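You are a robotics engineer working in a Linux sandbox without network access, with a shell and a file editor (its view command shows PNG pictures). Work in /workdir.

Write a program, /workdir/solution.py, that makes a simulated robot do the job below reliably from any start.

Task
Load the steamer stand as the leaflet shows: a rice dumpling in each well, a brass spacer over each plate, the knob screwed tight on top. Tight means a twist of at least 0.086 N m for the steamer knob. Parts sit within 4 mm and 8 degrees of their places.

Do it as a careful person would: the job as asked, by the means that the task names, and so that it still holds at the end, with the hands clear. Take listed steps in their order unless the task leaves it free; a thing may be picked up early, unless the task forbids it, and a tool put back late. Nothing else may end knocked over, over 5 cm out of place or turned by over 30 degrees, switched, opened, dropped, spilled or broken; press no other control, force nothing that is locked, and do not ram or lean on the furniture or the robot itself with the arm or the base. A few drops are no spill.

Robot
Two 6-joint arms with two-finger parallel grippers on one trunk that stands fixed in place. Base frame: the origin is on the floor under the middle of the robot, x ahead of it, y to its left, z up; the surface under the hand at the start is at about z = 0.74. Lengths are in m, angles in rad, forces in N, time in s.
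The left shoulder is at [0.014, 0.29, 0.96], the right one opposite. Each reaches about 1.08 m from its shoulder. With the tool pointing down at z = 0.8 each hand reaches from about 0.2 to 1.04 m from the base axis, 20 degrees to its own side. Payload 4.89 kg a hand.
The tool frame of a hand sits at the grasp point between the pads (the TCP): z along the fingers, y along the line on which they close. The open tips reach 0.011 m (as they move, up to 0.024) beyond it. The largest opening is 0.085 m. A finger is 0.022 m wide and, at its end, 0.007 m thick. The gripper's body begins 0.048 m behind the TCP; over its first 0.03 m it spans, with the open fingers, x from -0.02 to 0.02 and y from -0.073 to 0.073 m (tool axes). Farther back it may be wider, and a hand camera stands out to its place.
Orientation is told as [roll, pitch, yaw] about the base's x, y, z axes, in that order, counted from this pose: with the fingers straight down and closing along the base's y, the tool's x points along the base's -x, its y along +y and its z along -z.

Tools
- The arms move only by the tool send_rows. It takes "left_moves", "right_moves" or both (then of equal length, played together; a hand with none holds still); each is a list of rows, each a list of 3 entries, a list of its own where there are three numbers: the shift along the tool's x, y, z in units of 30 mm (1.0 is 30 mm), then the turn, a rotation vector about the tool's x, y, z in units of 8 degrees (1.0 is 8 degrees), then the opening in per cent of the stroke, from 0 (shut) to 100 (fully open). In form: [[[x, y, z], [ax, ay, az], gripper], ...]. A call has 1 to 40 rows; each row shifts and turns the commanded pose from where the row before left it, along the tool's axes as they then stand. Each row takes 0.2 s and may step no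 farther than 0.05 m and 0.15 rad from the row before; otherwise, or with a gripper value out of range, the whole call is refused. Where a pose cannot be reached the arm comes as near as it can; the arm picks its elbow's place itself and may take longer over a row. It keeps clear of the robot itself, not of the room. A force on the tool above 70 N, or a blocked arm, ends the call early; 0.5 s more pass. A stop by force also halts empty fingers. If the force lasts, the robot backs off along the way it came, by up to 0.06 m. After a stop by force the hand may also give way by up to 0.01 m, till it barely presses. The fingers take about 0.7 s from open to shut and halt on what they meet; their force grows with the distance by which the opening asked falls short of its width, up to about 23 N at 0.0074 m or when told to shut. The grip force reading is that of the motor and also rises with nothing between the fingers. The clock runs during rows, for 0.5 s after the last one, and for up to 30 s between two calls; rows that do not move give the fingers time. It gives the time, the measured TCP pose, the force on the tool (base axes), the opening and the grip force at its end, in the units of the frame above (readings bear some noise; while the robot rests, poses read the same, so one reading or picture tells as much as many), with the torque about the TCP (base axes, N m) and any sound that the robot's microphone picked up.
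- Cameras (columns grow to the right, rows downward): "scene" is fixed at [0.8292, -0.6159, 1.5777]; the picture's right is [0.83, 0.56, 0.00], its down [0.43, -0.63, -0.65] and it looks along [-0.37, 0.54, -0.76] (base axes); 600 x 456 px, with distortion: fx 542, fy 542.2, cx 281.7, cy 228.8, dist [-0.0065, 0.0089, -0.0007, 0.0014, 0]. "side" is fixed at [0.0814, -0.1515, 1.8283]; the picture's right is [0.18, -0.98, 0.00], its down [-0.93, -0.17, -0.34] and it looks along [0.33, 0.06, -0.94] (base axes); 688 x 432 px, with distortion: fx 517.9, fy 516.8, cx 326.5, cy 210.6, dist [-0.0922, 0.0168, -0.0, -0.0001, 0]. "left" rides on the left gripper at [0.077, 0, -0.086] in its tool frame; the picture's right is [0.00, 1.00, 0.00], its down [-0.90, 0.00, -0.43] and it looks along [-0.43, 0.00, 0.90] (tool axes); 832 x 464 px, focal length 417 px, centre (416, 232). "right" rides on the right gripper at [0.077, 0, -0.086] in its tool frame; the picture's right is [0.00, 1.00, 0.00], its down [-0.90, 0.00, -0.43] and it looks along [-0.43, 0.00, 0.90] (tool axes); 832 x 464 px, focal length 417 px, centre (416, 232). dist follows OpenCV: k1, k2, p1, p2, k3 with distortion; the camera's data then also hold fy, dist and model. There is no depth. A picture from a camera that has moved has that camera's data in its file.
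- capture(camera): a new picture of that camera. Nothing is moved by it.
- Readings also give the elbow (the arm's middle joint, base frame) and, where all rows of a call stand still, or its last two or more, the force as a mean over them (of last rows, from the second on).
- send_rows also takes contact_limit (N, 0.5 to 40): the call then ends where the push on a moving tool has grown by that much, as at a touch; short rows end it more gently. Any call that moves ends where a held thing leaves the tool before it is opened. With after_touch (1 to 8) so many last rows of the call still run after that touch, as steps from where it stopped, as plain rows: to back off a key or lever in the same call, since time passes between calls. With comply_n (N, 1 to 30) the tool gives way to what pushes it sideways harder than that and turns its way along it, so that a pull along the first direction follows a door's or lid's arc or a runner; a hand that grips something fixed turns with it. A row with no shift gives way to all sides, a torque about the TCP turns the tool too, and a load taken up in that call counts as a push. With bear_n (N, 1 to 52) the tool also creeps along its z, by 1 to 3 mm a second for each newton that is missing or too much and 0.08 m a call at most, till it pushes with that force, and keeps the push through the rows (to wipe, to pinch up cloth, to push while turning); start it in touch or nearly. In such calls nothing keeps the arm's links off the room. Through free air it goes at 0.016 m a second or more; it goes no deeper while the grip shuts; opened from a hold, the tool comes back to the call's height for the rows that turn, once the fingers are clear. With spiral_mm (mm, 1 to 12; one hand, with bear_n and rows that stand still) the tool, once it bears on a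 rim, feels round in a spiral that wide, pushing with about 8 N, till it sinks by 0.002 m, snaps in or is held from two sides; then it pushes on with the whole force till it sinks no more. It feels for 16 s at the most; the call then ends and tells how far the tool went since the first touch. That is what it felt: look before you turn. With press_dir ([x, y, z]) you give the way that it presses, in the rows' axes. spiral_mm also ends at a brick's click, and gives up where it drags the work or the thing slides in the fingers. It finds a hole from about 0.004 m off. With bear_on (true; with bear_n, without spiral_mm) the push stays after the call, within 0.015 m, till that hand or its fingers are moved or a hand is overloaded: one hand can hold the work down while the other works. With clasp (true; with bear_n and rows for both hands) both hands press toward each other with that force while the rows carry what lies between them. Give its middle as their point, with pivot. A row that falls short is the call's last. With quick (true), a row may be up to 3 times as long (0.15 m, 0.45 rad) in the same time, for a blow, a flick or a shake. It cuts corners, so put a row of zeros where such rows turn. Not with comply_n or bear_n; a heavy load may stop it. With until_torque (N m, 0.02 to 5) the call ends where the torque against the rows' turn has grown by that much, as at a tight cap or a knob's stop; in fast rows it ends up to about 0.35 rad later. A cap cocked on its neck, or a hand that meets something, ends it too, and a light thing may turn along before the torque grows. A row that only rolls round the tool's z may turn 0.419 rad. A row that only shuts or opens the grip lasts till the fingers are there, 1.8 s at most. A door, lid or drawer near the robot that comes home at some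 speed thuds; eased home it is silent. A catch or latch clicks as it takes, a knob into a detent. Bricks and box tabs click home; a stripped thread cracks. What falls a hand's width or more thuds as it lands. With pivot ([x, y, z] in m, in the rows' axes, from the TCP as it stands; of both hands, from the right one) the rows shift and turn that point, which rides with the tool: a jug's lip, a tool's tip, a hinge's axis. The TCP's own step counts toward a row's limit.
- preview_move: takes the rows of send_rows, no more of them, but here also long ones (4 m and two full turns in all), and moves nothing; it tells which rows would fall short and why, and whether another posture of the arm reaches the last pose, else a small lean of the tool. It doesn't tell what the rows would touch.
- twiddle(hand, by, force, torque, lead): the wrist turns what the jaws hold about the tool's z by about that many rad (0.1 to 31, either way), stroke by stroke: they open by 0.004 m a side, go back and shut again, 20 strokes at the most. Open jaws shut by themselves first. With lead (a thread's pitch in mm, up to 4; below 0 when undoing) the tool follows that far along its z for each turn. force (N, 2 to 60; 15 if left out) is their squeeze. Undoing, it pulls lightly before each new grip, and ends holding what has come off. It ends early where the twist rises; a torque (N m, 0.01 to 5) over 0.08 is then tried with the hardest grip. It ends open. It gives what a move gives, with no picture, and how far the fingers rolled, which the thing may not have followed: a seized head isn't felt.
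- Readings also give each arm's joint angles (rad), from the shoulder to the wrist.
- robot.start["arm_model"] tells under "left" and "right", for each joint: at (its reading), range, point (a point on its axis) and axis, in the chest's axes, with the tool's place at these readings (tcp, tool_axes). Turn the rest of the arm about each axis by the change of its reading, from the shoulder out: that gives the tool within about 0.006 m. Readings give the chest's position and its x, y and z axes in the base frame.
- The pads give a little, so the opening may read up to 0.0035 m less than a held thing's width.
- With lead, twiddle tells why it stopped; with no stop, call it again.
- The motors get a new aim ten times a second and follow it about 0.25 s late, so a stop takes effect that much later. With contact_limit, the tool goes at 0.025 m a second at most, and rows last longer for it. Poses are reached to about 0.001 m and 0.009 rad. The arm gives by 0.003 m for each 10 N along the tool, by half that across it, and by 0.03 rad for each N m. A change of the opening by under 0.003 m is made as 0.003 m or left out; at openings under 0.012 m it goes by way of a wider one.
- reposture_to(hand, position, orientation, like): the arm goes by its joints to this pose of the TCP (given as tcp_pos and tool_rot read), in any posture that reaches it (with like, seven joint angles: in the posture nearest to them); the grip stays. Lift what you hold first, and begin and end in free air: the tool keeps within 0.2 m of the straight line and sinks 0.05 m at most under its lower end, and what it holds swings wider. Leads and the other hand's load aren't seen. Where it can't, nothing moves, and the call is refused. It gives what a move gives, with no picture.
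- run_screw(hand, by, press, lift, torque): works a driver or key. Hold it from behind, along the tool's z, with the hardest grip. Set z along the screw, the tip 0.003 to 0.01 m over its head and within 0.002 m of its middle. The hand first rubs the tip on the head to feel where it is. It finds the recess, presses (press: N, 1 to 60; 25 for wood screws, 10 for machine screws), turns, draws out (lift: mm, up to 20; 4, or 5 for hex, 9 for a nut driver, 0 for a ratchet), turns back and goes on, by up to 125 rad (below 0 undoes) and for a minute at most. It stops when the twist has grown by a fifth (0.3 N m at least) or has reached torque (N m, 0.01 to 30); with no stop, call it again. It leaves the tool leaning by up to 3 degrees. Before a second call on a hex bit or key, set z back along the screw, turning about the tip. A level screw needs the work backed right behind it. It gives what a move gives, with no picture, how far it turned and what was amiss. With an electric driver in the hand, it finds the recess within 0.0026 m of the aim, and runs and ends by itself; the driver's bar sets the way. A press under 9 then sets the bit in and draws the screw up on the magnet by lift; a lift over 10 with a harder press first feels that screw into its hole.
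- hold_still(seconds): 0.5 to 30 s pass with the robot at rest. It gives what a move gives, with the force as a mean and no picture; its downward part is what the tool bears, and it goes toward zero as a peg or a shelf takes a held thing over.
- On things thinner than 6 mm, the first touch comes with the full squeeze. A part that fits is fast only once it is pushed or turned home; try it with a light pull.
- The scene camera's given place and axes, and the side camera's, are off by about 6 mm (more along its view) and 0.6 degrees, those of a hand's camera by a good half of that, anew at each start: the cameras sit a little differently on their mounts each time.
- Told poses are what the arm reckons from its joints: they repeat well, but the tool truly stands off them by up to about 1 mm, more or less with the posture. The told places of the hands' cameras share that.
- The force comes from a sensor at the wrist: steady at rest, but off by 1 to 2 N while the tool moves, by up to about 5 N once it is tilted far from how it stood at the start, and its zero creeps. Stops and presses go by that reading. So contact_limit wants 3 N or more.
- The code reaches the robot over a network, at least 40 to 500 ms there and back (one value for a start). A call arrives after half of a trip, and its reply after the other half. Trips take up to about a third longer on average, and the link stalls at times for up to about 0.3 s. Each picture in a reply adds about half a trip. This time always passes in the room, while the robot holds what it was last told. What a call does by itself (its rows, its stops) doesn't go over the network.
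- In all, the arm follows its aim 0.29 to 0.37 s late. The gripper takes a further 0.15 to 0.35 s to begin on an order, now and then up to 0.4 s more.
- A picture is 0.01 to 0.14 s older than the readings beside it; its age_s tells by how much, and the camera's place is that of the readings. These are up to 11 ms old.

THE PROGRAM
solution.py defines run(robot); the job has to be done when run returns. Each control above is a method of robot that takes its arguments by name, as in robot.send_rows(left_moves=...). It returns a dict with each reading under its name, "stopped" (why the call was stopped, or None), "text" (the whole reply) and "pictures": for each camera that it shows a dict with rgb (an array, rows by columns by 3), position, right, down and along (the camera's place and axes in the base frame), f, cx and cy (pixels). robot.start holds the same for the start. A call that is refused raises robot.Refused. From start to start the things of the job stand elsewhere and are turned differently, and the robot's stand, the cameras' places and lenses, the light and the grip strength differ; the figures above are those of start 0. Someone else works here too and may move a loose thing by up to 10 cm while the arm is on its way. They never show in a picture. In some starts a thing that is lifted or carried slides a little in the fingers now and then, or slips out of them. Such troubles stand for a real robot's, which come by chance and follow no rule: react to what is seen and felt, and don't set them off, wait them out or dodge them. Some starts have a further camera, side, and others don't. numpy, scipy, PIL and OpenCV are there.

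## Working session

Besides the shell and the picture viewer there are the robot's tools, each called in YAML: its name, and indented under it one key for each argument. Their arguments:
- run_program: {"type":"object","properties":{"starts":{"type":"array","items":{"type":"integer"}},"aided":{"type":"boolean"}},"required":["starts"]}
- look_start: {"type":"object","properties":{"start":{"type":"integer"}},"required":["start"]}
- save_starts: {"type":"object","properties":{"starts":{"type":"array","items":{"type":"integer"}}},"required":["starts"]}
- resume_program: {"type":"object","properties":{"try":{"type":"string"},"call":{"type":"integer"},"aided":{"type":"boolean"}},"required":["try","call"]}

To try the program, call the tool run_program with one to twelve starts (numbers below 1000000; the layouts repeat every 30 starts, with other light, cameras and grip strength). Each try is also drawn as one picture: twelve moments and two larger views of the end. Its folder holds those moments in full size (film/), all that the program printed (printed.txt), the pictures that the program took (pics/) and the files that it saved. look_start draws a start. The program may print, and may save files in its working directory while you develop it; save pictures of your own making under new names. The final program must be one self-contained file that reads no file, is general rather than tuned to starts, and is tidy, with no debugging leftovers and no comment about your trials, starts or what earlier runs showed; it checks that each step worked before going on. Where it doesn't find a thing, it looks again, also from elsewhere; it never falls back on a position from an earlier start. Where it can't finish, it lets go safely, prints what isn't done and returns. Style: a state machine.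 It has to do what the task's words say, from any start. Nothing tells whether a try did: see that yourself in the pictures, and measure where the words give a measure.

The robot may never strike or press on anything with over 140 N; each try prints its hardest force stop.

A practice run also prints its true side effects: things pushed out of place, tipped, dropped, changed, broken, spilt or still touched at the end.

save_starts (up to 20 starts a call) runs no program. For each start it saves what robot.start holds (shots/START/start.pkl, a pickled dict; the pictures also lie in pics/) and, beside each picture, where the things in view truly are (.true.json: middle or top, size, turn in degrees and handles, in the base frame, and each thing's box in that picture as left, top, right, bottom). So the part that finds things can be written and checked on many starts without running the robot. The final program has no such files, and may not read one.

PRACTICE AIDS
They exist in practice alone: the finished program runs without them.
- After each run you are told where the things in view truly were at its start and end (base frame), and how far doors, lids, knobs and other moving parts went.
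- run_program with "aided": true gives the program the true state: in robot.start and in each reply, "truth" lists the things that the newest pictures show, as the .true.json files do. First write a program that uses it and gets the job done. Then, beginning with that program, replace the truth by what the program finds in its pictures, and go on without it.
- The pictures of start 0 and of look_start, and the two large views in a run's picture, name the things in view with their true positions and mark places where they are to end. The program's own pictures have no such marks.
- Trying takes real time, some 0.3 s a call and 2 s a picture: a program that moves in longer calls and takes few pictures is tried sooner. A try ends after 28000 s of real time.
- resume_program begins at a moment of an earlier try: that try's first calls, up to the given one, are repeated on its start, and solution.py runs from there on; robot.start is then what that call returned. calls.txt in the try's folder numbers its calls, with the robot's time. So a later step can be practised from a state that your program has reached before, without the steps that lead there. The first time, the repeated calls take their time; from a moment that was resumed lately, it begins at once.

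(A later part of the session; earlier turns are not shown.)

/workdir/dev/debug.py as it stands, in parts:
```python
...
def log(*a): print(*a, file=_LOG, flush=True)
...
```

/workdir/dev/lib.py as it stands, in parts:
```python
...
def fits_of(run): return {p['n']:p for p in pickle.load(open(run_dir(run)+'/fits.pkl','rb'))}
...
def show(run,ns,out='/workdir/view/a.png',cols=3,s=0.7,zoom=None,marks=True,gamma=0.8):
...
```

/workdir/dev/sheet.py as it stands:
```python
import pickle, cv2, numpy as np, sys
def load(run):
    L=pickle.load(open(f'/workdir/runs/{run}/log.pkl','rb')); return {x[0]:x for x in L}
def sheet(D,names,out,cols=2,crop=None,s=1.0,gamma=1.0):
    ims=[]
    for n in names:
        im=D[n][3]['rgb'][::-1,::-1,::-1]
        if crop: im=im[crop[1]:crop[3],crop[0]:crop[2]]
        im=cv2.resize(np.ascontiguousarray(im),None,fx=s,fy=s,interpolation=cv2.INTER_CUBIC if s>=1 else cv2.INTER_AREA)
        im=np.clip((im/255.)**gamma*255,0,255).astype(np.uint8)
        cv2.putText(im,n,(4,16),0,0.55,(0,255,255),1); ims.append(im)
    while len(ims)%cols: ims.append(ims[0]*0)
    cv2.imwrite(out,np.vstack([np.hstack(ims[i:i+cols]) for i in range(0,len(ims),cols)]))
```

View /workdir/runs/025_start5/film.png

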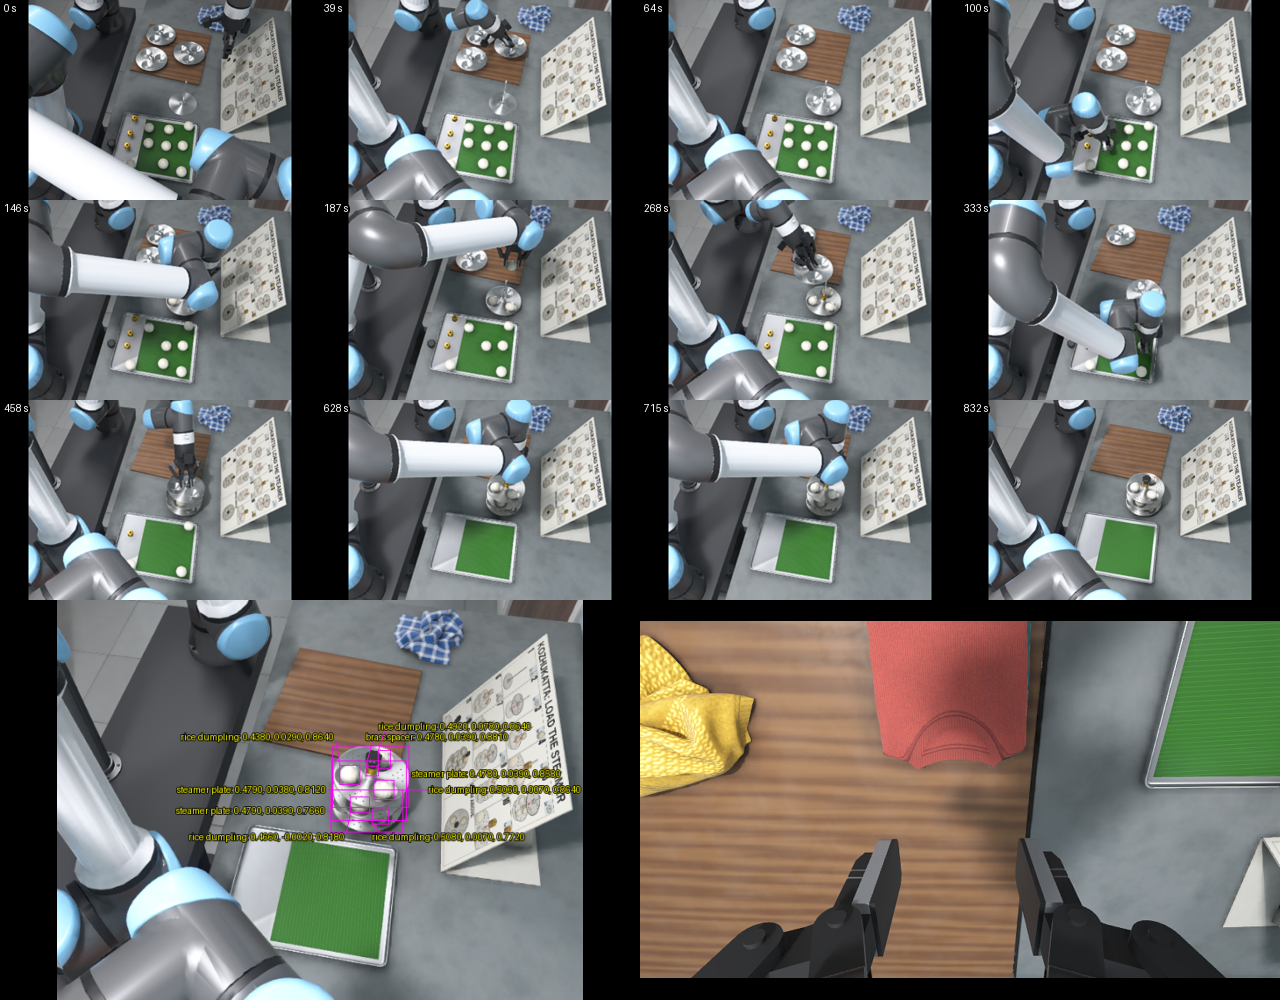

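```bash
cd /workdir; ls runs/025_start5 runs/025_start5/film; for s in 5 23 29; do sed -n '/^screw_knob/,$p' runs/025_start$s/log.txt | cut -c1-260; done
```

```text
runs/025_start5:
calls.txt
film
film.png
fits.pkl
log.txt
pics
printed.txt
solution.py

runs/025_start5/film:
00_0s.png
01_39s.png
02_64s.png
03_100s.png
04_146s.png
05_187s.png
06_268s.png
07_333s.png
08_458s.png
09_628s.png
10_715s.png
11_832s.png
screw_knob [knob] t=625.2 call=443 cpu=46
    #444 t=626.6 r [480.1  41.  951.8] w=29.3 g=30.7 Fz=0.8 
    #445 t=627.8 r [481.6  40.1 941.4] w=29.3 g=31.3 Fz=-0.6 
    #446 t=629.3 r [481.9  40.3 935.7] w=28.9 g=30.7 Fz=0.7 contact_limit=4 {'stopped': "stopped in row 5 (right hand): TOUCH; the commanded pose now lies on the row's line, as far along as the tool got", 'stopped in row 5 (right hand)': "TOUCH; the commanded 
tighten [knob] t=629.3 call=446 cpu=46
    #447 t=672.5 r [479.3  39.8 934.7] w=43.7 g=0.1 Fz=-0.1 hand=right by=10 force=15 torque=0.12 lead=1.0 {'fingers rolled': 10.001, 'strokes': 5}
    #448 t=714.9 r [479.2  40.  933.3] w=42.5 g=0.0 Fz=0.5 hand=right by=10 force=15 torque=0.12 lead=1.0 {'fingers rolled': 10.001, 'strokes': 5}
    #449 t=758.0 r [479.9  37.9 932.2] w=42.5 g=0.0 Fz=-0.4 hand=right by=10 force=15 torque=0.12 lead=1.0 {'fingers rolled': 10.001, 'strokes': 4}
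    #450 t=801.4 r [480.   39.  931.1] w=42.5 g=0.1 Fz=-0.5 hand=right by=10 force=15 torque=0.12 lead=1.0 {'fingers rolled': 10.001, 'strokes': 4}
    #451 t=825.4 r [479.3  39.4 931.4] w=43.3 g=0.1 Fz=0.0 hand=right by=10 force=15 torque=0.12 lead=1.0 {'stopped': 'the twist at the wrist rose to the torque asked for', 'fingers rolled': 0.454, 'strokes': 2}
    #452 t=826.6 r [479.3  39.4 931.4] w=47.2 g=0.0 Fz=-0.2 
    #453 t=828.0 r [479.   39.4 971.2] w=47.2 g=0.0 Fz=-0.8 
check [knob] t=828.0 call=453 cpu=46
    #454 look right yaw=-257
      fit plate m=0.71 sh=0.95 sp=16 p=[478.8  38.  843.9] lean=0.4 err=[ 0.7 -0.9 -0.1] tilt=0 dyaw=-0.2 OK
      top [478.7  38.  843.9] yaw=-169.2 err=[ 0.7 -0.9 -0.1] tilt=0 dyaw=-0.2
      fit knob m=0.83 sh=1.00 sp=0 p=[479.3  37.9 891.1] lean=0.1  OK
      wells {0: array([ 2.6, -1.9, -0.1]), 1: array([ 3.6,  2.7, -0.3]), 2: array([-0. ,  1.6,  0.1])} last None 31
finish [knob] t=828.0 call=454 cpu=46
    #455 t=832.2 r [ 448.  -559.2 1080.7] w=47.2 g=0.1 Fz=-0.4 
screw_knob [knob] t=633.9 call=466 cpu=47
    #467 t=635.2 r [499.2  -3.1 950.2] w=30.0 g=30.7 Fz=1.3 
    #468 t=636.3 r [498.8  -2.2 940.9] w=30.0 g=30.7 Fz=0.8 
    #469 t=637.8 r [500.7  -2.2 934.9] w=30.0 g=31.1 Fz=1.8 contact_limit=4 {'stopped': "stopped in row 5 (right hand): TOUCH; the commanded pose now lies on the row's line, as far along as the tool got", 'stopped in row 5 (right hand)': "TOUCH; the commanded 
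tighten [knob] t=637.8 call=469 cpu=47
    #470 t=679.9 r [498.8  -2.5 933.6] w=44.4 g=0.0 Fz=0.7 hand=right by=10 force=15 torque=0.12 lead=1.0 {'fingers rolled': 10.001, 'strokes': 5}
    #471 t=724.0 r [499.   -2.6 932.5] w=43.9 g=0.0 Fz=0.8 hand=right by=10 force=15 torque=0.12 lead=1.0 {'fingers rolled': 10.001, 'strokes': 5}
    #472 t=767.2 r [498.8  -2.4 931. ] w=43.9 g=0.2 Fz=1.1 hand=right by=10 force=15 torque=0.12 lead=1.0 {'fingers rolled': 10.001, 'strokes': 5}
    #473 t=809.5 r [498.6  -2.2 929.8] w=43.7 g=0.1 Fz=0.6 hand=right by=10 force=15 torque=0.12 lead=1.0 {'fingers rolled': 10.001, 'strokes': 4}
    #474 t=834.0 r [498.7  -2.3 930. ] w=43.2 g=0.1 Fz=1.4 hand=right by=10 force=15 torque=0.12 lead=1.0 {'stopped': 'the twist at the wrist rose to the torque asked for', 'fingers rolled': 0.628, 'strokes': 2}
    #475 t=835.1 r [498.7  -2.3 930. ] w=47.3 g=0.0 Fz=1.2 
    #476 t=836.5 r [498.7  -2.2 969.7] w=47.3 g=0.1 Fz=0.9 
check [knob] t=836.5 call=476 cpu=47
    #477 look right yaw=-255
      fit plate m=0.69 sh=0.95 sp=18 p=[498.1  -1.6 844.4] lean=0.1 err=[-0.9 -0.6  0.4] tilt=0 dyaw=0.2 OK
      top [498.1  -1.6 844.3] yaw=-164.8 err=[-0.9 -0.6  0.3] tilt=0 dyaw=0.2
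      fit knob m=0.74 sh=1.00 sp=0 p=[498.4  -2.7 892. ] lean=0.2  OK
      wells {0: array([ 1.4, -2.8, -0. ]), 1: array([ 1.1, -0.7, -0.2]), 2: array([ 0.3, -1.5,  0.3])} last None 35
finish [knob] t=836.5 call=477 cpu=47
    #478 t=840.5 r [ 449.8 -560.1 1081.2] w=47.3 g=0.0 Fz=0.8 
screw_knob [knob] t=1071.5 call=644 cpu=129
    #645 t=1073.1 r [506.9 -52.6 948.8] w=28.9 g=22.1 Fz=-0.3 
    #646 t=1074.4 r [506.9 -51.2 939.6] w=28.9 g=21.5 Fz=-1.0 
    #647 t=1076.2 r [507.  -52.  932.5] w=28.9 g=22.0 Fz=-0.9 contact_limit=4 {'stopped': "stopped in row 5 (right hand): TOUCH; the commanded pose now lies on the row's line, as far along as the tool got", 'stopped in row 5 (right hand)': "TOUCH; the commande
tighten [knob] t=1076.2 call=647 cpu=129
    #648 t=1117.6 r [507.1 -52.  931.7] w=43.7 g=0.1 Fz=-0.3 hand=right by=10 force=15 torque=0.12 lead=1.0 {'fingers rolled': 10.001, 'strokes': 5}
    #649 t=1161.3 r [507.9 -51.7 930.8] w=43.7 g=0.0 Fz=0.3 hand=right by=10 force=15 torque=0.12 lead=1.0 {'fingers rolled': 10.001, 'strokes': 5}
    #650 t=1203.1 r [507.1 -50.8 930.1] w=42.9 g=0.1 Fz=0.2 hand=right by=10 force=15 torque=0.12 lead=1.0 {'fingers rolled': 10.001, 'strokes': 4}
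    #651 t=1251.6 r [506.8 -51.9 929. ] w=42.9 g=0.1 Fz=-0.1 hand=right by=10 force=15 torque=0.12 lead=1.0 {'stopped': 'the twist at the wrist rose to the torque asked for', 'fingers rolled': 7.505, 'strokes': 5}
    #652 t=1253.1 r [506.8 -51.9 929. ] w=46.7 g=0.0 Fz=-0.1 
    #653 t=1254.6 r [506.7 -52.  968.8] w=46.7 g=0.0 Fz=-0.2 
check [knob] t=1254.6 call=653 cpu=129
    #654 look right yaw=3
      fit plate m=0.73 sh=0.94 sp=16 p=[507.9 -50.7 844.4] lean=0.0 err=[-0.1  0.3  0.4] tilt=0 dyaw=0.3 OK
      top [508.  -50.7 844.3] yaw=-158.7 err=[-0.1  0.3  0.3] tilt=0 dyaw=0.3
      fit knob m=0.72 sh=1.00 sp=0 p=[506.6 -51.3 892.3] lean=0.2  OK
      wells {0: array([-6.4,  0.4,  0. ]), 1: array([-7.9, -5.5,  0.3]), 2: array([-1.7, -2.2,  0.5])} last None 21
finish [knob] t=1254.6 call=654 cpu=130
    #655 t=1258.7 r [ 448.8 -560.1 1080.6] w=46.7 g=0.1 Fz=-0.1 
```

```bash
cd /workdir; sed -n '1,75p' runs/025_start2/log.txt | cut -c1-170 | grep -v "^    #.* t=" 
```

```text
find_stand [plate of tier 1] t=0 call=0 cpu=0
seek_stack [plate of tier 1] t=0 call=0 cpu=0
    #4 look left yaw=0
      detect stand 0.86@0.475,-0.053
    #7 look left yaw=-0
      fit stand m=0.90 sh=1.00 sp=0 p=[474.8 -53.  745.4] lean=0.4 err=[-3.2 -0.6  5.9] tilt=0 OK
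      fit rod m=0.75 sh=1.00 sp=0 p=[474.9 -54.4 904.3] lean=0.0  OK
      top [474.8 -53.  740. ] yaw=2.7 err=[-3.2  0.   0.5] tilt=0
find_part [plate of tier 1] t=7.3 call=7 cpu=2
    #10 look left yaw=0
      detect plate 0.86@0.322,0.314 0.84@0.307,0.145 0.80@0.476,0.215
calibrate [plate of tier 1] t=10.6 call=10 cpu=3
    #13 look left yaw=-9
      fit plate m=0.90 sh=1.00 sp=18 p=[476.2 215.1 753.9] lean=1.0 err=[-2.9 -0.2  5.9] tilt=0 dyaw=0.1 OK
    #16 look left yaw=55
      fit plate m=0.93 sh=1.00 sp=18 p=[476.  210.8 752.5] lean=0.3 err=[-3.  -4.2  4.4] tilt=0 dyaw=0.3 OK
    #19 look left yaw=-244
      fit plate m=0.91 sh=1.00 sp=18 p=[480.3 211.6 753.3] lean=0.3 err=[ 1.4 -3.4  5.3] tilt=0 dyaw=0.1 OK
    #22 look left yaw=-74
      fit plate m=0.85 sh=1.00 sp=18 p=[477.4 219.3 752.7] lean=0.3 err=[-1.6  4.3  4.7] tilt=0 dyaw=0.3 OK
      mount [ 2.8  1.9  5.5 -0.7 -8.7  3.4]
find_part [plate of tier 1] t=26.9 call=22 cpu=3
    #25 look left yaw=0
      detect plate 0.79@0.479,0.215 0.79@0.310,0.145 0.76@0.325,0.314
plan [plate of tier 1] t=30.6 call=25 cpu=5
      grasp p=[310.4 149.5 788.6] yaw=-100 twist=-101 well=None seat_yaw=75 gap=28.9
pick [plate of tier 1] t=30.6 call=27 cpu=5
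    #29 look left yaw=-100
      fit plate m=0.88 sh=0.79 sp=13 p=[309.7 144.4 749.2] lean=0.2 err=[-0.3 -0.7  1.2] tilt=0 dyaw=-0.1 OK
carry [plate of tier 1] t=42.9 call=32 cpu=5
aim [plate of tier 1] t=49.9 call=34 cpu=5
    #35 look left yaw=-10
      fit plate m=0.62 sh=1.00 sp=12 p=[406.3 -41.4 923.3] lean=0.5 err=[ 0.2 -0.5  1.3] tilt=0 dyaw=0.3 OK
      held [19.9 -0.2 34.5] moved [-0.2 -0.1 -0.2] [ 0.  -0.3 -0.4] err=[ 0.2 -0.5  1.3] tilt=0 dyaw=0.3
      fit stand m=0.86 sh=0.14 sp=0 p=[477.6 -53.2 740.6] lean=0.1 err=[-0.5 -0.2  1.1] tilt=0 no
    #37 look left yaw=-40
      fit plate m=0.69 sh=1.00 sp=12 p=[419.9  -8.1 925.2] lean=0.4 err=[-0.2 -0.1  1.2] tilt=0 dyaw=-0.6 OK
      held [19.9 -0.1 34.5] moved [-0.   0.1  0. ] [ 0.   0.  -0.3] err=[-0.2 -0.1  1.2] tilt=0 dyaw=-0.6
      fit stand m=0.85 sh=0.14 sp=0 p=[477.7 -53.7 740.5] lean=0.1 err=[-0.3 -0.7  1. ] tilt=0 no
follow_stand [plate of tier 1] t=52.5 call=37 cpu=5
seek_stack [plate of tier 1] t=52.5 call=37 cpu=5
    #41 look right yaw=0
      detect stand 0.83@0.477,-0.052
    #44 look right yaw=0
      fit stand m=0.90 sh=1.00 sp=0 p=[477.2 -51.8 738.8] lean=0.2 err=[-0.8  1.  -0.7] tilt=0 OK
      fit rod m=0.83 sh=1.00 sp=0 p=[477.2 -52.3 897.7] lean=0.0  OK
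      top [477.2 -51.8 740. ] yaw=2.2 err=[-0.8  1.2  0.5] tilt=0
aim [plate of tier 1] t=67.8 call=46 cpu=6
    #48 look left yaw=-9
      fit plate m=0.63 sh=1.00 sp=12 p=[406.8 -39.2 924.7] lean=0.3 err=[-0.2 -0.2  0.7] tilt=0 dyaw=0.2 OK
      held [19.9 -0.2 34.5] moved [ 0.  -0.1 -0.1] [ 0.  -0.1  0.3] err=[-0.3 -0.2  0.7] tilt=0 dyaw=0.2
      fit stand m=0.95 sh=0.14 sp=0 p=[477.6 -53.  740.6] lean=0.1 err=[-0.5  0.1  1.1] tilt=0 no
    #50 look left yaw=-39
```

```bash
cd /workdir; grep -h "fit stand" runs/025_start*/log.txt runs/014*/log.txt | grep -v "sh=1.00" | cut -c1-120 | awk '!s[$3 $4]++' | head -30; cat > /tmp/t4.py <<'E'
exec(open('/workdir/dev/lib.py').read())
F=fits_of('025_start5'); n5=[n for n,P in F.items() if P['state'].startswith('aim plate of tier 1')]
F=fits_of('025_start2'); bad=[n for n,P in F.items() if P['state'].startswith('aim') and P['fits'][0][3]<0.36]
print(n5,bad)
show('025_start2',[35,37,('025_start5',n5[0]),*bad[:1]],cols=2,s=0.8)
E
python3 /tmp/t4.py; grep -n -B3 "not seen in the fingers" runs/025_start2/log.txt | cut -c1-160
```

```text
      fit stand m=0.90 sh=0.40 sp=0 p=[450.   25.  739.8] lean=0.5 err=[-0.6 -0.2  0.3] tilt=0 OK
      fit stand m=0.88 sh=0.41 sp=0 p=[450.4  25.  740. ] lean=0.5 err=[-0.3  0.   0.5] tilt=0 OK
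      fit stand m=0.86 sh=0.35 sp=0 p=[794.9  32.4 741.2] lean=0.5 err=[ 0.3 -0.5  1.7] tilt=0 OK
      fit stand m=0.88 sh=0.34 sp=0 p=[795.   32.  741.2] lean=0.5 err=[ 0.3 -0.9  1.7] tilt=0 OK
      fit stand m=0.86 sh=0.14 sp=0 p=[477.6 -53.2 740.6] lean=0.1 err=[-0.5 -0.2  1.1] tilt=0 no
      fit stand m=0.85 sh=0.14 sp=0 p=[477.7 -53.7 740.5] lean=0.1 err=[-0.3 -0.7  1. ] tilt=0 no
      fit stand m=0.95 sh=0.14 sp=0 p=[477.6 -53.  740.6] lean=0.1 err=[-0.5  0.1  1.1] tilt=0 no
      fit stand m=0.80 sh=0.14 sp=0 p=[477.8 -53.4 740.2] lean=0.1 err=[-0.3 -0.3  0.7] tilt=0 no
      fit stand m=0.90 sh=0.14 sp=0 p=[477.6 -53.1 740.4] lean=0.1 err=[-0.4  0.   0.9] tilt=0 no
      fit stand m=0.94 sh=0.12 sp=0 p=[477.8 -53.1 740.4] lean=0.0 err=[-0.3 -0.   0.9] tilt=0 no
      fit stand m=0.40 sh=0.03 sp=0 p=[477.9 -53.2 740. ] lean=0.0 err=[-0.1 -0.2  0.5] tilt=0 no
      fit stand m=0.30 sh=0.03 sp=0 p=[478.  -53.5 740.1] lean=0.0 err=[ 0.  -0.5  0.6] tilt=0 no
      fit stand m=0.00 sh=0.00 sp=0 p=[477.  -51.8 740. ] lean=0.0 err=[-1.   1.2  0.5] tilt=0 no
      fit stand m=0.88 sh=0.23 sp=0 p=[499.9   0.6 739.9] lean=0.3 err=[1.6 0.3 0.4] tilt=0 OK
      fit stand m=0.86 sh=0.25 sp=0 p=[499.7   0.2 740. ] lean=0.3 err=[1.4 0.1 0.5] tilt=0 OK
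      fit stand m=0.82 sh=0.23 sp=0 p=[504.2 -49.8 741.2] lean=0.2 err=[0.9 0.2 1.7] tilt=0 OK
      fit stand m=0.94 sh=0.23 sp=0 p=[504.2 -50.  740.9] lean=0.3 err=[ 0.8 -0.1  1.4] tilt=0 OK
      fit stand m=0.90 sh=0.27 sp=0 p=[478.6  42.6 740.8] lean=0.2 err=[0.4 0.6 1.3] tilt=0 OK
      fit stand m=0.88 sh=0.28 sp=0 p=[479.   42.  740.5] lean=0.3 err=[ 0.6 -0.1  1. ] tilt=0 OK
      fit stand m=0.89 sh=0.43 sp=0 p=[449.9  25.1 740. ] lean=0.4 err=[-0.7 -0.1  0.5] tilt=0 OK
      fit stand m=0.88 sh=0.47 sp=0 p=[450.2  25.1 740.2] lean=0.5 err=[-0.4  0.2  0.7] tilt=0 OK
      fit stand m=0.86 sh=0.34 sp=0 p=[795.4  32.1 741. ] lean=0.5 err=[ 0.7 -0.7  1.5] tilt=0 OK
      fit stand m=0.85 sh=0.23 sp=0 p=[499.9   0.7 739.8] lean=0.2 err=[1.7 0.4 0.3] tilt=0 OK
      fit stand m=0.89 sh=0.31 sp=0 p=[478.9  42.7 740.8] lean=0.3 err=[0.4 0.8 1.3] tilt=0 OK
      fit stand m=0.86 sh=0.29 sp=0 p=[478.9  42.1 740.7] lean=0.5 err=[0.2 0.  1.2] tilt=0 OK
[35, 37] [87, 89]
138-    #86 t=142.1 l [401.2 -40.4 965.4] w=22.1 g=22.7 Fz=-2.8 
139-    #87 look left yaw=-9
140-      fit plate m=0.34 sh=1.00 sp=11 p=[406.8 -41.  922.1] lean=2.0 err=[0.4 0.1 1.1] tilt=3 dyaw=-0.9 no
141:  !! Trouble the part is not seen in the fingers
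```

View /workdir/view/a.png

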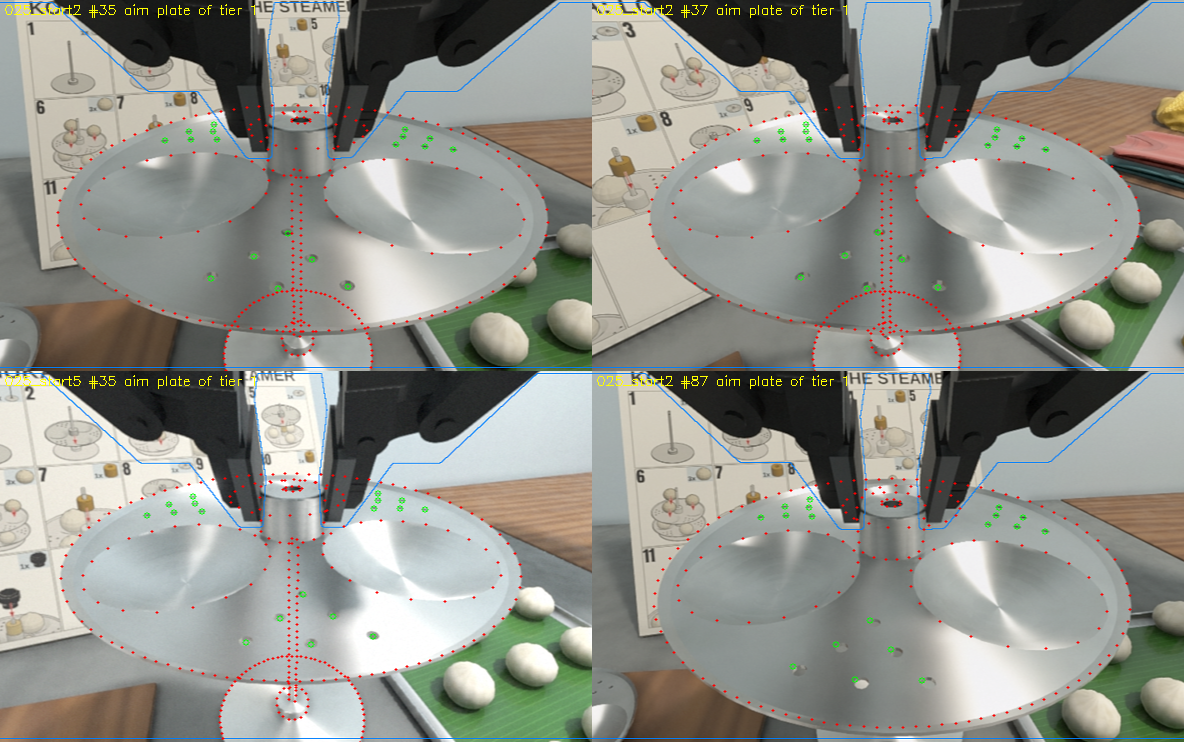

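```bash
cd /workdir; grep -n "preview" runs/025_start13/log.txt | cut -c1-200 | sed 's/would fall short: //; s/row [0-9, ]*(/(/' | awk 'NR<=14'; python3 - <<'E'
import pickle,numpy as np
np.set_printoptions(precision=3,suppress=True)
st=pickle.load(open('/workdir/shots/13/start.pkl','rb')); m=st['arm_model']['right']
for k,v in m.items(): print(k,np.array(v).tolist() if k!='point' else np.array(v))
E
sed -n '/fingers do not hold/,$p' runs/025_start0/log.txt | grep -v "still g=\|^    #.* t=.*[0-9] $\|look right" | cut -c1-190 | head -75
```

```text
82:    preview: right hand (row 12: joint 3 at its end (1 is at the shoulder); short by 0.06 m and 0.035 rad; no clear posture reaches the la
83:    preview: right hand (row 11: joint 3 at its end (1 is at the shoulder); short by 0.014 m and 0.017 rad; no clear posture reaches t
89:    preview: right hand (row 1: joint 3 at its end (1 is at the shoulder); short by 0.006 m and 0.035 rad; no clear posture reaches the 
105:    preview: right hand (row 2: joint 3 at its end (1 is at the shoulder); short by 0.019 m and 0.0 rad; no clear posture reaches the last 
106:    preview: right hand (row 2: joint 3 at its end (1 is at the shoulder); short by 0.025 m and 0.122 rad; no clear posture reaches the las
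144:    preview: right hand (row 6: joint 3 at its end (1 is at the shoulder); short by 0.018 m and 0.175 rad; no clear posture reaches the las
145:    preview: right hand (row 6: joint 3 at its end (1 is at the shoulder); short by 0.018 m and 0.175 rad; no clear posture reaches the las
155:    preview: right hand (row 4: joint 3 at its end (1 is at the shoulder); short by 0.017 m and 0.052 rad; no clear posture reaches the las
156:    preview: right hand (row 4: joint 3 at its end (1 is at the shoulder); short by 0.025 m and 0.052 rad; no clear posture reaches the las
205:    preview: right hand (row 2: joint 3 at its end (1 is at the shoulder); short by 0.022 m and 0.175 rad; no clea
206:    preview: right hand (row 2: joint 3 at its end (1 is at the shoulder); short by 0.013 m and 0.105 rad; no clear postu
213:    preview: right hand (row 22: joint 3 at its end (1 is at the shoulder); short by 0.025 m and 0.175 rad; no clear p
214:    preview: right hand (row 21: joint 3 at its end (1 is at the shoulder); short by 0.013 m and 0.087 rad; no clear p
215:    preview: right hand (row 22: joint 3 at its end (1 is at the shoulder); short by 0.013 m and 0.087 rad; no cle
at [-0.02217, -0.01536, 0.0, 1.85284, 1.83696, 1.57045, -0.02164]
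range [[-2.96706, 2.96706], [-1.65806, 1.95477], [0.0, 0.0], [0.03491, 2.86234], [-1.15192, 4.76475], [-2.96706, 2.96706], [-3.05433, 3.05433]]
point [[ 0.06  -0.42   0.   ]
 [ 0.063 -0.282  0.   ]
 [ 0.063 -0.282  0.   ]
 [ 0.054 -0.413  0.425]
 [ 0.432 -0.421  0.322]
 [ 0.434 -0.294  0.322]
 [ 0.534 -0.296  0.222]]
axis [[0.0, 0.0, 1.0], [0.0221, 0.9998, 0.0], [0.0, 0.0, 0.0], [0.0221, 0.9998, 0.0], [-0.0221, -0.9998, 0.0], [-0.9998, 0.0221, 0.0005], [-0.0005, 0.0004, -1.0]]
slides [False, False, False, False, False, False, False]
tcp [0.5344, -0.2964, 0.0795]
tool_axes [[-1.0, 0.0004, 0.0005], [0.0004, 1.0, 0.0004], [-0.0005, 0.0004, -1.0]]
  !! Trouble the fingers do not hold the part
recover [dumpling of tier 3] t=545.8 call=382 cpu=39
      fit dumpling m=0.62 sh=0.61 sp=0 p=[461.8  64.6 926.2] lean=0.2 err=[54.9 48.7 79.7] tilt=0 no
find_part [dumpling of tier 3] t=555.5 call=391 cpu=39
strays [dumpling of tier 3] t=555.5 call=391 cpu=39
      fit plate m=0.94 sh=1.00 sp=17 p=[446.4  24.9 843.1] lean=0.2 err=[-1.6 -0.1 -0.9] tilt=0 dyaw=0.2 OK
      top [446.4  24.9 843.4] yaw=-167.8 err=[-1.6 -0.1 -0.6] tilt=0 dyaw=0.2
      detect dumpling 1.00@0.405,0.016 0.53@0.444,0.029
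      fallen dumpling 0.77@0.405,0.016
      detect dumpling 0.84@0.583,-0.260 0.56@0.316,-0.123
      detect spacer 
      detect knob 0.69@0.282,-0.184
plan [dumpling of tier 3] t=567.4 call=397 cpu=49
      grasp p=[ 580.1 -258.8  773.1] yaw=0 twist=-3 well=2 seat_yaw=52 gap=6.1
pick [dumpling of tier 3] t=567.4 call=399 cpu=49
      fit dumpling m=0.97 sh=1.00 sp=0 p=[ 580.2 -256.4  743.8] lean=0.0 err=[-0.8  0.6  0.3] tilt=0 OK
    #404 t=577.8 r [ 581.3 -256.5  772.5] w=35.7 g=0.1 Fz=0.6 {'stopped': 'stopped in row 1 (right hand): the held thing left the tool', 'stopped in row 1 (right hand)': 'the held thing left
carry [dumpling of tier 3] t=584.4 call=410 cpu=49
aim [dumpling of tier 3] t=590.6 call=412 cpu=49
      fit plate m=0.91 sh=0.81 sp=13 p=[446.8  25.4 843.1] lean=0.3 err=[-1.2  0.4 -0.9] tilt=0 dyaw=0.2 OK
      top [446.8  25.4 843.3] yaw=-167.8 err=[-1.2  0.3 -0.7] tilt=0 dyaw=0.2
set_dumpling [dumpling of tier 3] t=591.8 call=414 cpu=49
      fit plate m=0.82 sh=0.73 sp=11 p=[446.7  25.8 842.6] lean=0.5 err=[-1.4  0.7 -1.4] tilt=0 dyaw=0.2 OK
      top [446.6  25.7 842.9] yaw=-167.8 err=[-1.5  0.7 -1.1] tilt=0 dyaw=0.2
check [dumpling of tier 3] t=599.8 call=420 cpu=49
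      fit plate m=0.92 sh=1.00 sp=18 p=[447.   25.4 842.7] lean=0.1 err=[-1.  -0.6 -1.3] tilt=0 dyaw=0.3 OK
      top [446.9  25.4 843.2] yaw=-167.7 err=[-1.1 -0.6 -0.8] tilt=0 dyaw=0.3
      fit dumpling m=1.00 sh=1.00 sp=0 p=[405.7  16.4 846.1] lean=0.0 err=[-1.3  0.4 -0.4] tilt=0 OK
      fit dumpling m=0.33 sh=1.00 sp=0 p=[473.2   2.6 845.6] lean=0.0 err=[-16.8 -31.4  45.1] tilt=0 no
      fit dumpling m=0.95 sh=1.00 sp=0 p=[459.8  65.8 845.7] lean=0.0 err=[-1.2 -0.2 -0.8] tilt=0 OK
      wells {0: array([0.3, 0.1, 0.4]), 2: array([-0.1, -0.1,  0.1])} last 2 52
find_part [dumpling of tier 3] t=601.7 call=423 cpu=49
      detect dumpling 0.62@0.233,-0.172 0.53@0.315,-0.124 0.53@0.579,-0.123
      detect spacer 
      detect knob 0.70@0.281,-0.184
      fallen dumpling 0.72@0.229,-0.058 0.69@0.230,-0.174
inspect [dumpling of tier 3] t=604.4 call=426 cpu=59
      attitude m=0.33 lean=133 az=-36 at [228.5 -57.7 760.2] err=[-174.9  -76.6  -14.9] tilt=0
  !! Trouble the part is not where it was
recover [dumpling of tier 3] t=629.7 call=438 cpu=61
find_part [dumpling of tier 3] t=633.5 call=439 cpu=61
      detect dumpling 0.69@0.226,-0.169 0.54@0.225,-0.209 0.53@0.315,-0.121
      detect spacer 
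      detect knob 0.68@0.281,-0.183
      fallen dumpling 0.67@0.228,-0.297
      fit dumpling m=0.41 sh=1.00 sp=0 p=[ 214.8 -165.9  740.1] lean=0.0 err=[-191.2 -182.9  -14.4] tilt=0 no
      fit dumpling m=0.20 sh=1.00 sp=0 p=[ 218.2 -172.4  740.1] lean=0.0 err=[-187.8 -189.4  -14.4] tilt=0 no
      fit dumpling m=0.42 sh=1.00 sp=0 p=[ 313.3 -121.9  744. ] lean=0.0 err=[ -92.7 -138.9  -10.5] tilt=0 no
      fit dumpling m=0.38 sh=1.00 sp=0 p=[ 312.5 -118.7  743.9] lean=0.0 err=[ -93.5 -135.7  -10.6] tilt=0 no
      fit dumpling m=0.28 sh=1.00 sp=0 p=[ 217.6 -203.   740.1] lean=0.0 err=[-188.4 -220.   -14.4] tilt=0 no
      fit dumpling m=0.33 sh=1.00 sp=0 p=[ 214.3 -202.2  739.9] lean=0.0 err=[-191.7 -219.2  -14.6] tilt=0 no
      detect dumpling 0.56@0.224,-0.175
      detect spacer 0.83@0.340,-0.250
      detect knob 0.84@0.282,-0.184
      fallen dumpling 0.69@0.286,-0.181
      fit dumpling m=0.45 sh=1.00 sp=0 p=[ 216.8 -169.7  740.2] lean=0.0 err=[-189.2 -186.7  -14.3] tilt=0 no
      fit dumpling m=0.17 sh=1.00 sp=0 p=[ 218.4 -174.6  740. ] lean=0.0 err=[-187.6 -191.6  -14.5] tilt=0 no
      detect dumpling 1.00@0.602,-0.064 0.65@0.776,0.118 0.61@0.715,0.116 0.61@0.778,-0.099 0.53@0.775,0.177
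      detect spacer 
      detect knob 0.57@0.775,-0.104
      fallen dumpling 0.84@0.600,-0.067 0.76@0.773,0.114 0.69@0.771,0.187 0.66@0.713,0.106
inspect [dumpling of tier 3] t=689.5 call=472 cpu=94
  !! Trouble the part cannot be seen from the side
recover [dumpling of tier 3] t=704.2 call=476 cpu=94
find_part [dumpling of tier 3] t=706.7 call=477 cpu=94
      detect dumpling 0.56@0.316,-0.123 0.53@0.580,-0.123
      detect spacer 
      detect knob 0.68@0.281,-0.183
      fallen dumpling 
      fit dumpling m=0.34 sh=1.00 sp=0 p=[ 312.9 -122.3  744.2] lean=0.0 err=[ -93.1 -139.3  -10.3] tilt=0 no
      fit dumpling m=0.38 sh=1.00 sp=0 p=[ 312.6 -118.6  744.1] lean=0.0 err=[ -93.4 -135.6  -10.4] tilt=0 no
      fit dumpling m=0.36 sh=1.00 sp=0 p=[ 583.8 -128.   743.8] lean=0.0 err=[-20.2 -64.    5.3] tilt=143 no
      fit dumpling m=0.38 sh=1.00 sp=0 p=[ 583.5 -118.6  743.9] lean=0.0 err=[-20.5 -54.6   5.4] tilt=143 no
      detect dumpling 0.55@0.224,-0.182
      detect spacer 0.88@0.340,-0.250
```

```bash
cd /workdir; n=$(grep -n "fingers do not hold" runs/025_start0/log.txt | head -1 | cut -d: -f1); sed -n "$((n-28)),$((n+12))p" runs/025_start0/log.txt | cut -c1-150 | awk '{ if ($2=="still") printf "%s ", $3; else print }'; grep -n -B8 "84 N" runs/025_start0/log.txt | cut -c1-170 | head -12; grep -n -B16 "nothing to hold" runs/025_start0/log.txt | grep -v still | cut -c1-150 | head -5;  grep -n -A7 "^reposition" runs/025_start0/log.txt | cut -c1-150 | head -18; grep attitude runs/025_start0/log.txt | cut -c1-120
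```

```text
      fit dumpling m=0.95 sh=1.00 sp=0 p=[ 556.4 -320.3  743.9] lean=0.0 err=[-0.6 -0.3  0.4] tilt=0 OK
    #359 t=512.8 r [ 557.6 -319.9  801.3] w=47.1 g=0.0 Fz=0.9 
    #360 t=514.9 r [ 557.8 -320.1  773.4] w=47.1 g=0.0 Fz=1.0 contact_limit=3.5 
    #361 t=516.3 r [ 557.7 -320.   773.5] w=35.7 g=0.4 Fz=0.9 
g=0.7 g=0.0 g=0.1 g=0.4 g=0.4     #367 t=523.4 r [ 557.7 -320.   773.4] w=41.7 g=0.1 Fz=0.6 
    #368 t=524.6 r [ 557.7 -320.   773.6] w=34.8 g=1.1 Fz=0.8 
g=0.4 g=0.1 g=0.4 g=1.1 g=0.3 carry [dumpling of tier 3] t=530.2 call=373 cpu=39
    #374 t=532.2 r [ 549.7 -294.4  820. ] w=34.8 g=0.3 Fz=-0.3 
    #375 t=539.0 r [462.4  65.5 955.9] w=34.5 g=0.0 Fz=0.3 
aim [dumpling of tier 3] t=539.0 call=375 cpu=39
g=0.0 g=0.1 g=0.0 g=0.2 g=0.2 g=0.2     #382 look right yaw=52
      fit dumpling m=0.57 sh=0.62 sp=0 p=[461.3  64.9 925.1] lean=1.0 err=[54.7 48.9 78.6] tilt=0 no
  !! Trouble the fingers do not hold the part
recover [dumpling of tier 3] t=545.8 call=382 cpu=39
g=0.0 g=0.1 g=0.1 g=0.0 g=0.0 g=0.0     #389 look right yaw=52
      fit dumpling m=0.62 sh=0.61 sp=0 p=[461.8  64.6 926.2] lean=0.2 err=[54.9 48.7 79.7] tilt=0 no
    #390 t=554.5 r [462.6  65.2 956. ] w=47.7 g=0.1 Fz=0.7 
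    #391 t=555.5 r [462.5  65.3 961.2] w=47.7 g=0.1 Fz=-0.2 
find_part [dumpling of tier 3] t=555.5 call=391 cpu=39
1092-    preview: right hand would fall short: row 6, 7, 8, 9, 10, 11 (row 6: joint 3 at its end (1 is at the shoulder); short by 0.036 m and 0.122 rad; no clear postur
1093-    preview: right hand would fall short: row 7, 8, 9, 10, 11, 12, 13 (row 7: joint 3 at its end (1 is at the shoulder); short by 0.017 m and 0.087 rad; no clear p
1094-    preview: right hand would fall short: row 6, 7, 8, 9, 10, 11, 12 (row 6: joint 3 at its end (1 is at the shoulder); short by 0.021 m and 0.07 rad; no clear pos
1095-    preview: right hand would fall short: row 8, 9, 10, 11, 12, 13, 14, 15 (row 8: joint 3 at its end (1 is at the shoulder); short by 0.023 m and 0.122 rad; no cl
1096-    preview: right hand would fall short: row 6, 7, 8, 9, 10, 11, 12, 13 (row 6: joint 3 at its end (1 is at the shoulder); short by 0.008 m and 0.035 rad; no clea
1097-    preview: right hand would fall short: row 8, 9, 10, 11, 12, 13, 14, 15, 16 (row 8: joint 3 at its end (1 is at the shoulder); short by 0.016 m and 0.087 rad; n
1098-    preview: right hand would fall short: row 7, 8, 9, 10, 11, 12, 13, 14 (row 7: joint 3 at its end (1 is at the shoulder); short by 0.036 m and 0.175 rad; no cle
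1099-    preview: right hand would fall short: row 8, 9, 10, 11, 12, 13, 14, 15, 16, 17 (row 8: joint 3 at its end (1 is at the shoulder); short by 0.009 m and 0.052 ra
1100:    #765 t=1224.1 r [896.  109.2 881.1] w=85.2 g=0.1 Fz=2.3 {'stopped': 'stopped in row 14 (right hand): the force on the tool passed its limit at 84 N (the readings
1101:  !! Trouble stopped in row 14 (right hand): the force on the tool passed its limit at 84 N (the readings are from after the stop); the commanded pose is now the mea
1102-recover [dumpling of tier 3] t=1224.1 call=765 cpu=313
1103:    #766 t=1225.9 r [897.4 108.4 959.3] w=85.2 g=0.0 Fz=-1.1 {'stops so far': '1, the hardest at 84 N'}
890-    #597 t=919.1 r [ 281.9 -186.7  777.4] w=40.8 g=0.0 Fz=0.7 
891-    #598 t=920.5 r [ 282.  -186.6  777.4] w=32.1 g=0.0 Fz=0.8 
897-    #604 t=927.6 r [ 281.9 -186.6  777.4] w=40.8 g=0.2 Fz=0.7 
898-    #605 t=929.3 r [ 281.9 -186.6  777.4] w=31.2 g=0.0 Fz=0.7 
904-    #611 t=936.4 r [ 281.9 -186.6  777.4] w=41.1 g=0.2 Fz=0.5 
852:reposition [dumpling of tier 3] t=868.4 call=558 cpu=173
853-    #560 t=873.6 r [ 282.2 -186.4  822.5] w=48.0 g=0.0 Fz=0.7 
854-    #561 t=874.6 r [ 281.6 -186.8  803.8] w=48.0 g=0.1 Fz=0.8 
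855-    #562 t=876.6 r [ 282.  -186.6  777.4] w=48.0 g=0.0 Fz=0.6 contact_limit=3.5 
856-    #563 t=878.0 r [ 281.9 -186.6  777.4] w=34.8 g=0.0 Fz=0.6 
857-    #564 still g=0.1
858-    #565 still g=0.0
859-    #566 still g=0.0
--
1150:reposition [dumpling of tier 3] t=1301.5 call=805 cpu=345
1151-    #807 t=1310.0 r [ 279.4 -180.6  818.1] w=48.0 g=0.0 Fz=-0.1 {'stops so far': '1, the hardest at 84 N'}
1152-    #808 t=1311.0 r [ 278.6 -181.3  801.7] w=48.0 g=0.1 Fz=-0.2 {'stops so far': '1, the hardest at 84 N'}
1153-    #809 t=1313.0 r [ 278.7 -180.5  773.7] w=48.0 g=0.1 Fz=0.0 contact_limit=3.5 {'stops so far': '1, the hardest at 84 N'}
1154-    #810 t=1314.4 r [ 278.7 -180.5  773.8] w=35.1 g=0.0 Fz=0.2 {'stops so far': '1, the hardest at 84 N'}
1155-    #811 still g=0.1
1156-    #812 still g=0.1
1157-    #813 still g=0.0
      attitude m=0.33 lean=133 az=-36 at [228.5 -57.7 760.2] err=[-174.9  -76.6  -14.9] tilt=0
      attitude m=0.47 lean=144 az=136 at [ 280.9 -186.9  758.2] err=[-126.9 -202.   -17.5] tilt=0
      attitude m=0.33 lean=93 az=179 at [ 225.8 -190.   761. ] err=[-184.7 -206.9  -11.2] tilt=0
      attitude m=0.34 lean=130 az=17 at [ 227.1 -173.9  759.3] err=[-175.6 -189.9  -15.6] tilt=0
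      attitude m=0.34 lean=40 az=-17 at [ 186.7 -169.1  755.3] err=[-216.5 -186.9  -13.2] tilt=0
      attitude m=0.49 lean=142 az=173 at [ 283.2 -181.   758.2] err=[-125.6 -197.7  -17.4] tilt=0
```

```bash
cd /workdir; cat > /tmp/t5.py <<'E'
exec(open('/workdir/dev/lib.py').read())
import re
F=fits_of('025_start0'); ns=sorted(F)
a=[n for n in ns if 460<n<473][-1]; b=[n for n in ns if n<765][-1]
show('025_start0',[389,a,b,426],cols=2,s=0.8)
for run in sorted(glob.glob('/workdir/runs/025*')):
    L=open(run+'/log.txt').read()
    for m in re.finditer(r'\npick \[dumpling.*?\n(?=check|recover|plan)',L,re.S):
        t=m[0]
        if 'carry' not in t: continue
        p,c=t.split('\ncarry')
        st=[float(x) for x in re.findall(r'still g=([\d.]+)',p)]
        w=re.findall(r' w=([\d.]+) g=([\d.]+)',c)
        g=[float(b) for a,b in w if float(a)<38]+[float(x) for x in re.findall(r'still g=([\d.]+)',c)]
        print(f"{len(st)//5}:{np.mean(st[-5:]):.2f}>{np.mean(g):.2f}{'E' if 'left the' in p else ''}{'S' if 'left the' in c else ''}",end=' ')
    print()
E
python3 /tmp/t5.py
```

```text
1:0.76>0.54 1:0.68>0.78 1:0.66>0.84 1:0.38>0.50 1:0.60>0.37E 1:1.06>0.80 1:0.56>0.52 2:0.46>0.12 1:0.50>0.33E 
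1:0.34>0.80 1:0.44>0.47 

1:0.96>0.90E 1:0.84>0.80 1:1.02>0.94 1:0.36>0.68 1:1.04>0.86E 1:0.70>0.47 1:0.44>0.74 1:0.60>0.58 1:0.90>1.02 1:0.90>0.58 
1:0.50>0.56 1:0.52>0.66 1:0.78>0.68 1:0.50>0.06 1:0.36>0.38 1:1.24>0.96 1:0.88>0.75E 2:0.96>1.00 1:0.42>0.41 1:1.06>0.92 1:0.60>0.74 
1:0.70>1.24 1:0.74>0.80 1:0.52>0.66E 1:0.74>0.68 1:0.68>0.63 1:0.98>0.86 1:0.72>1.10 1:0.88>1.18 1:0.92>0.70S 
```

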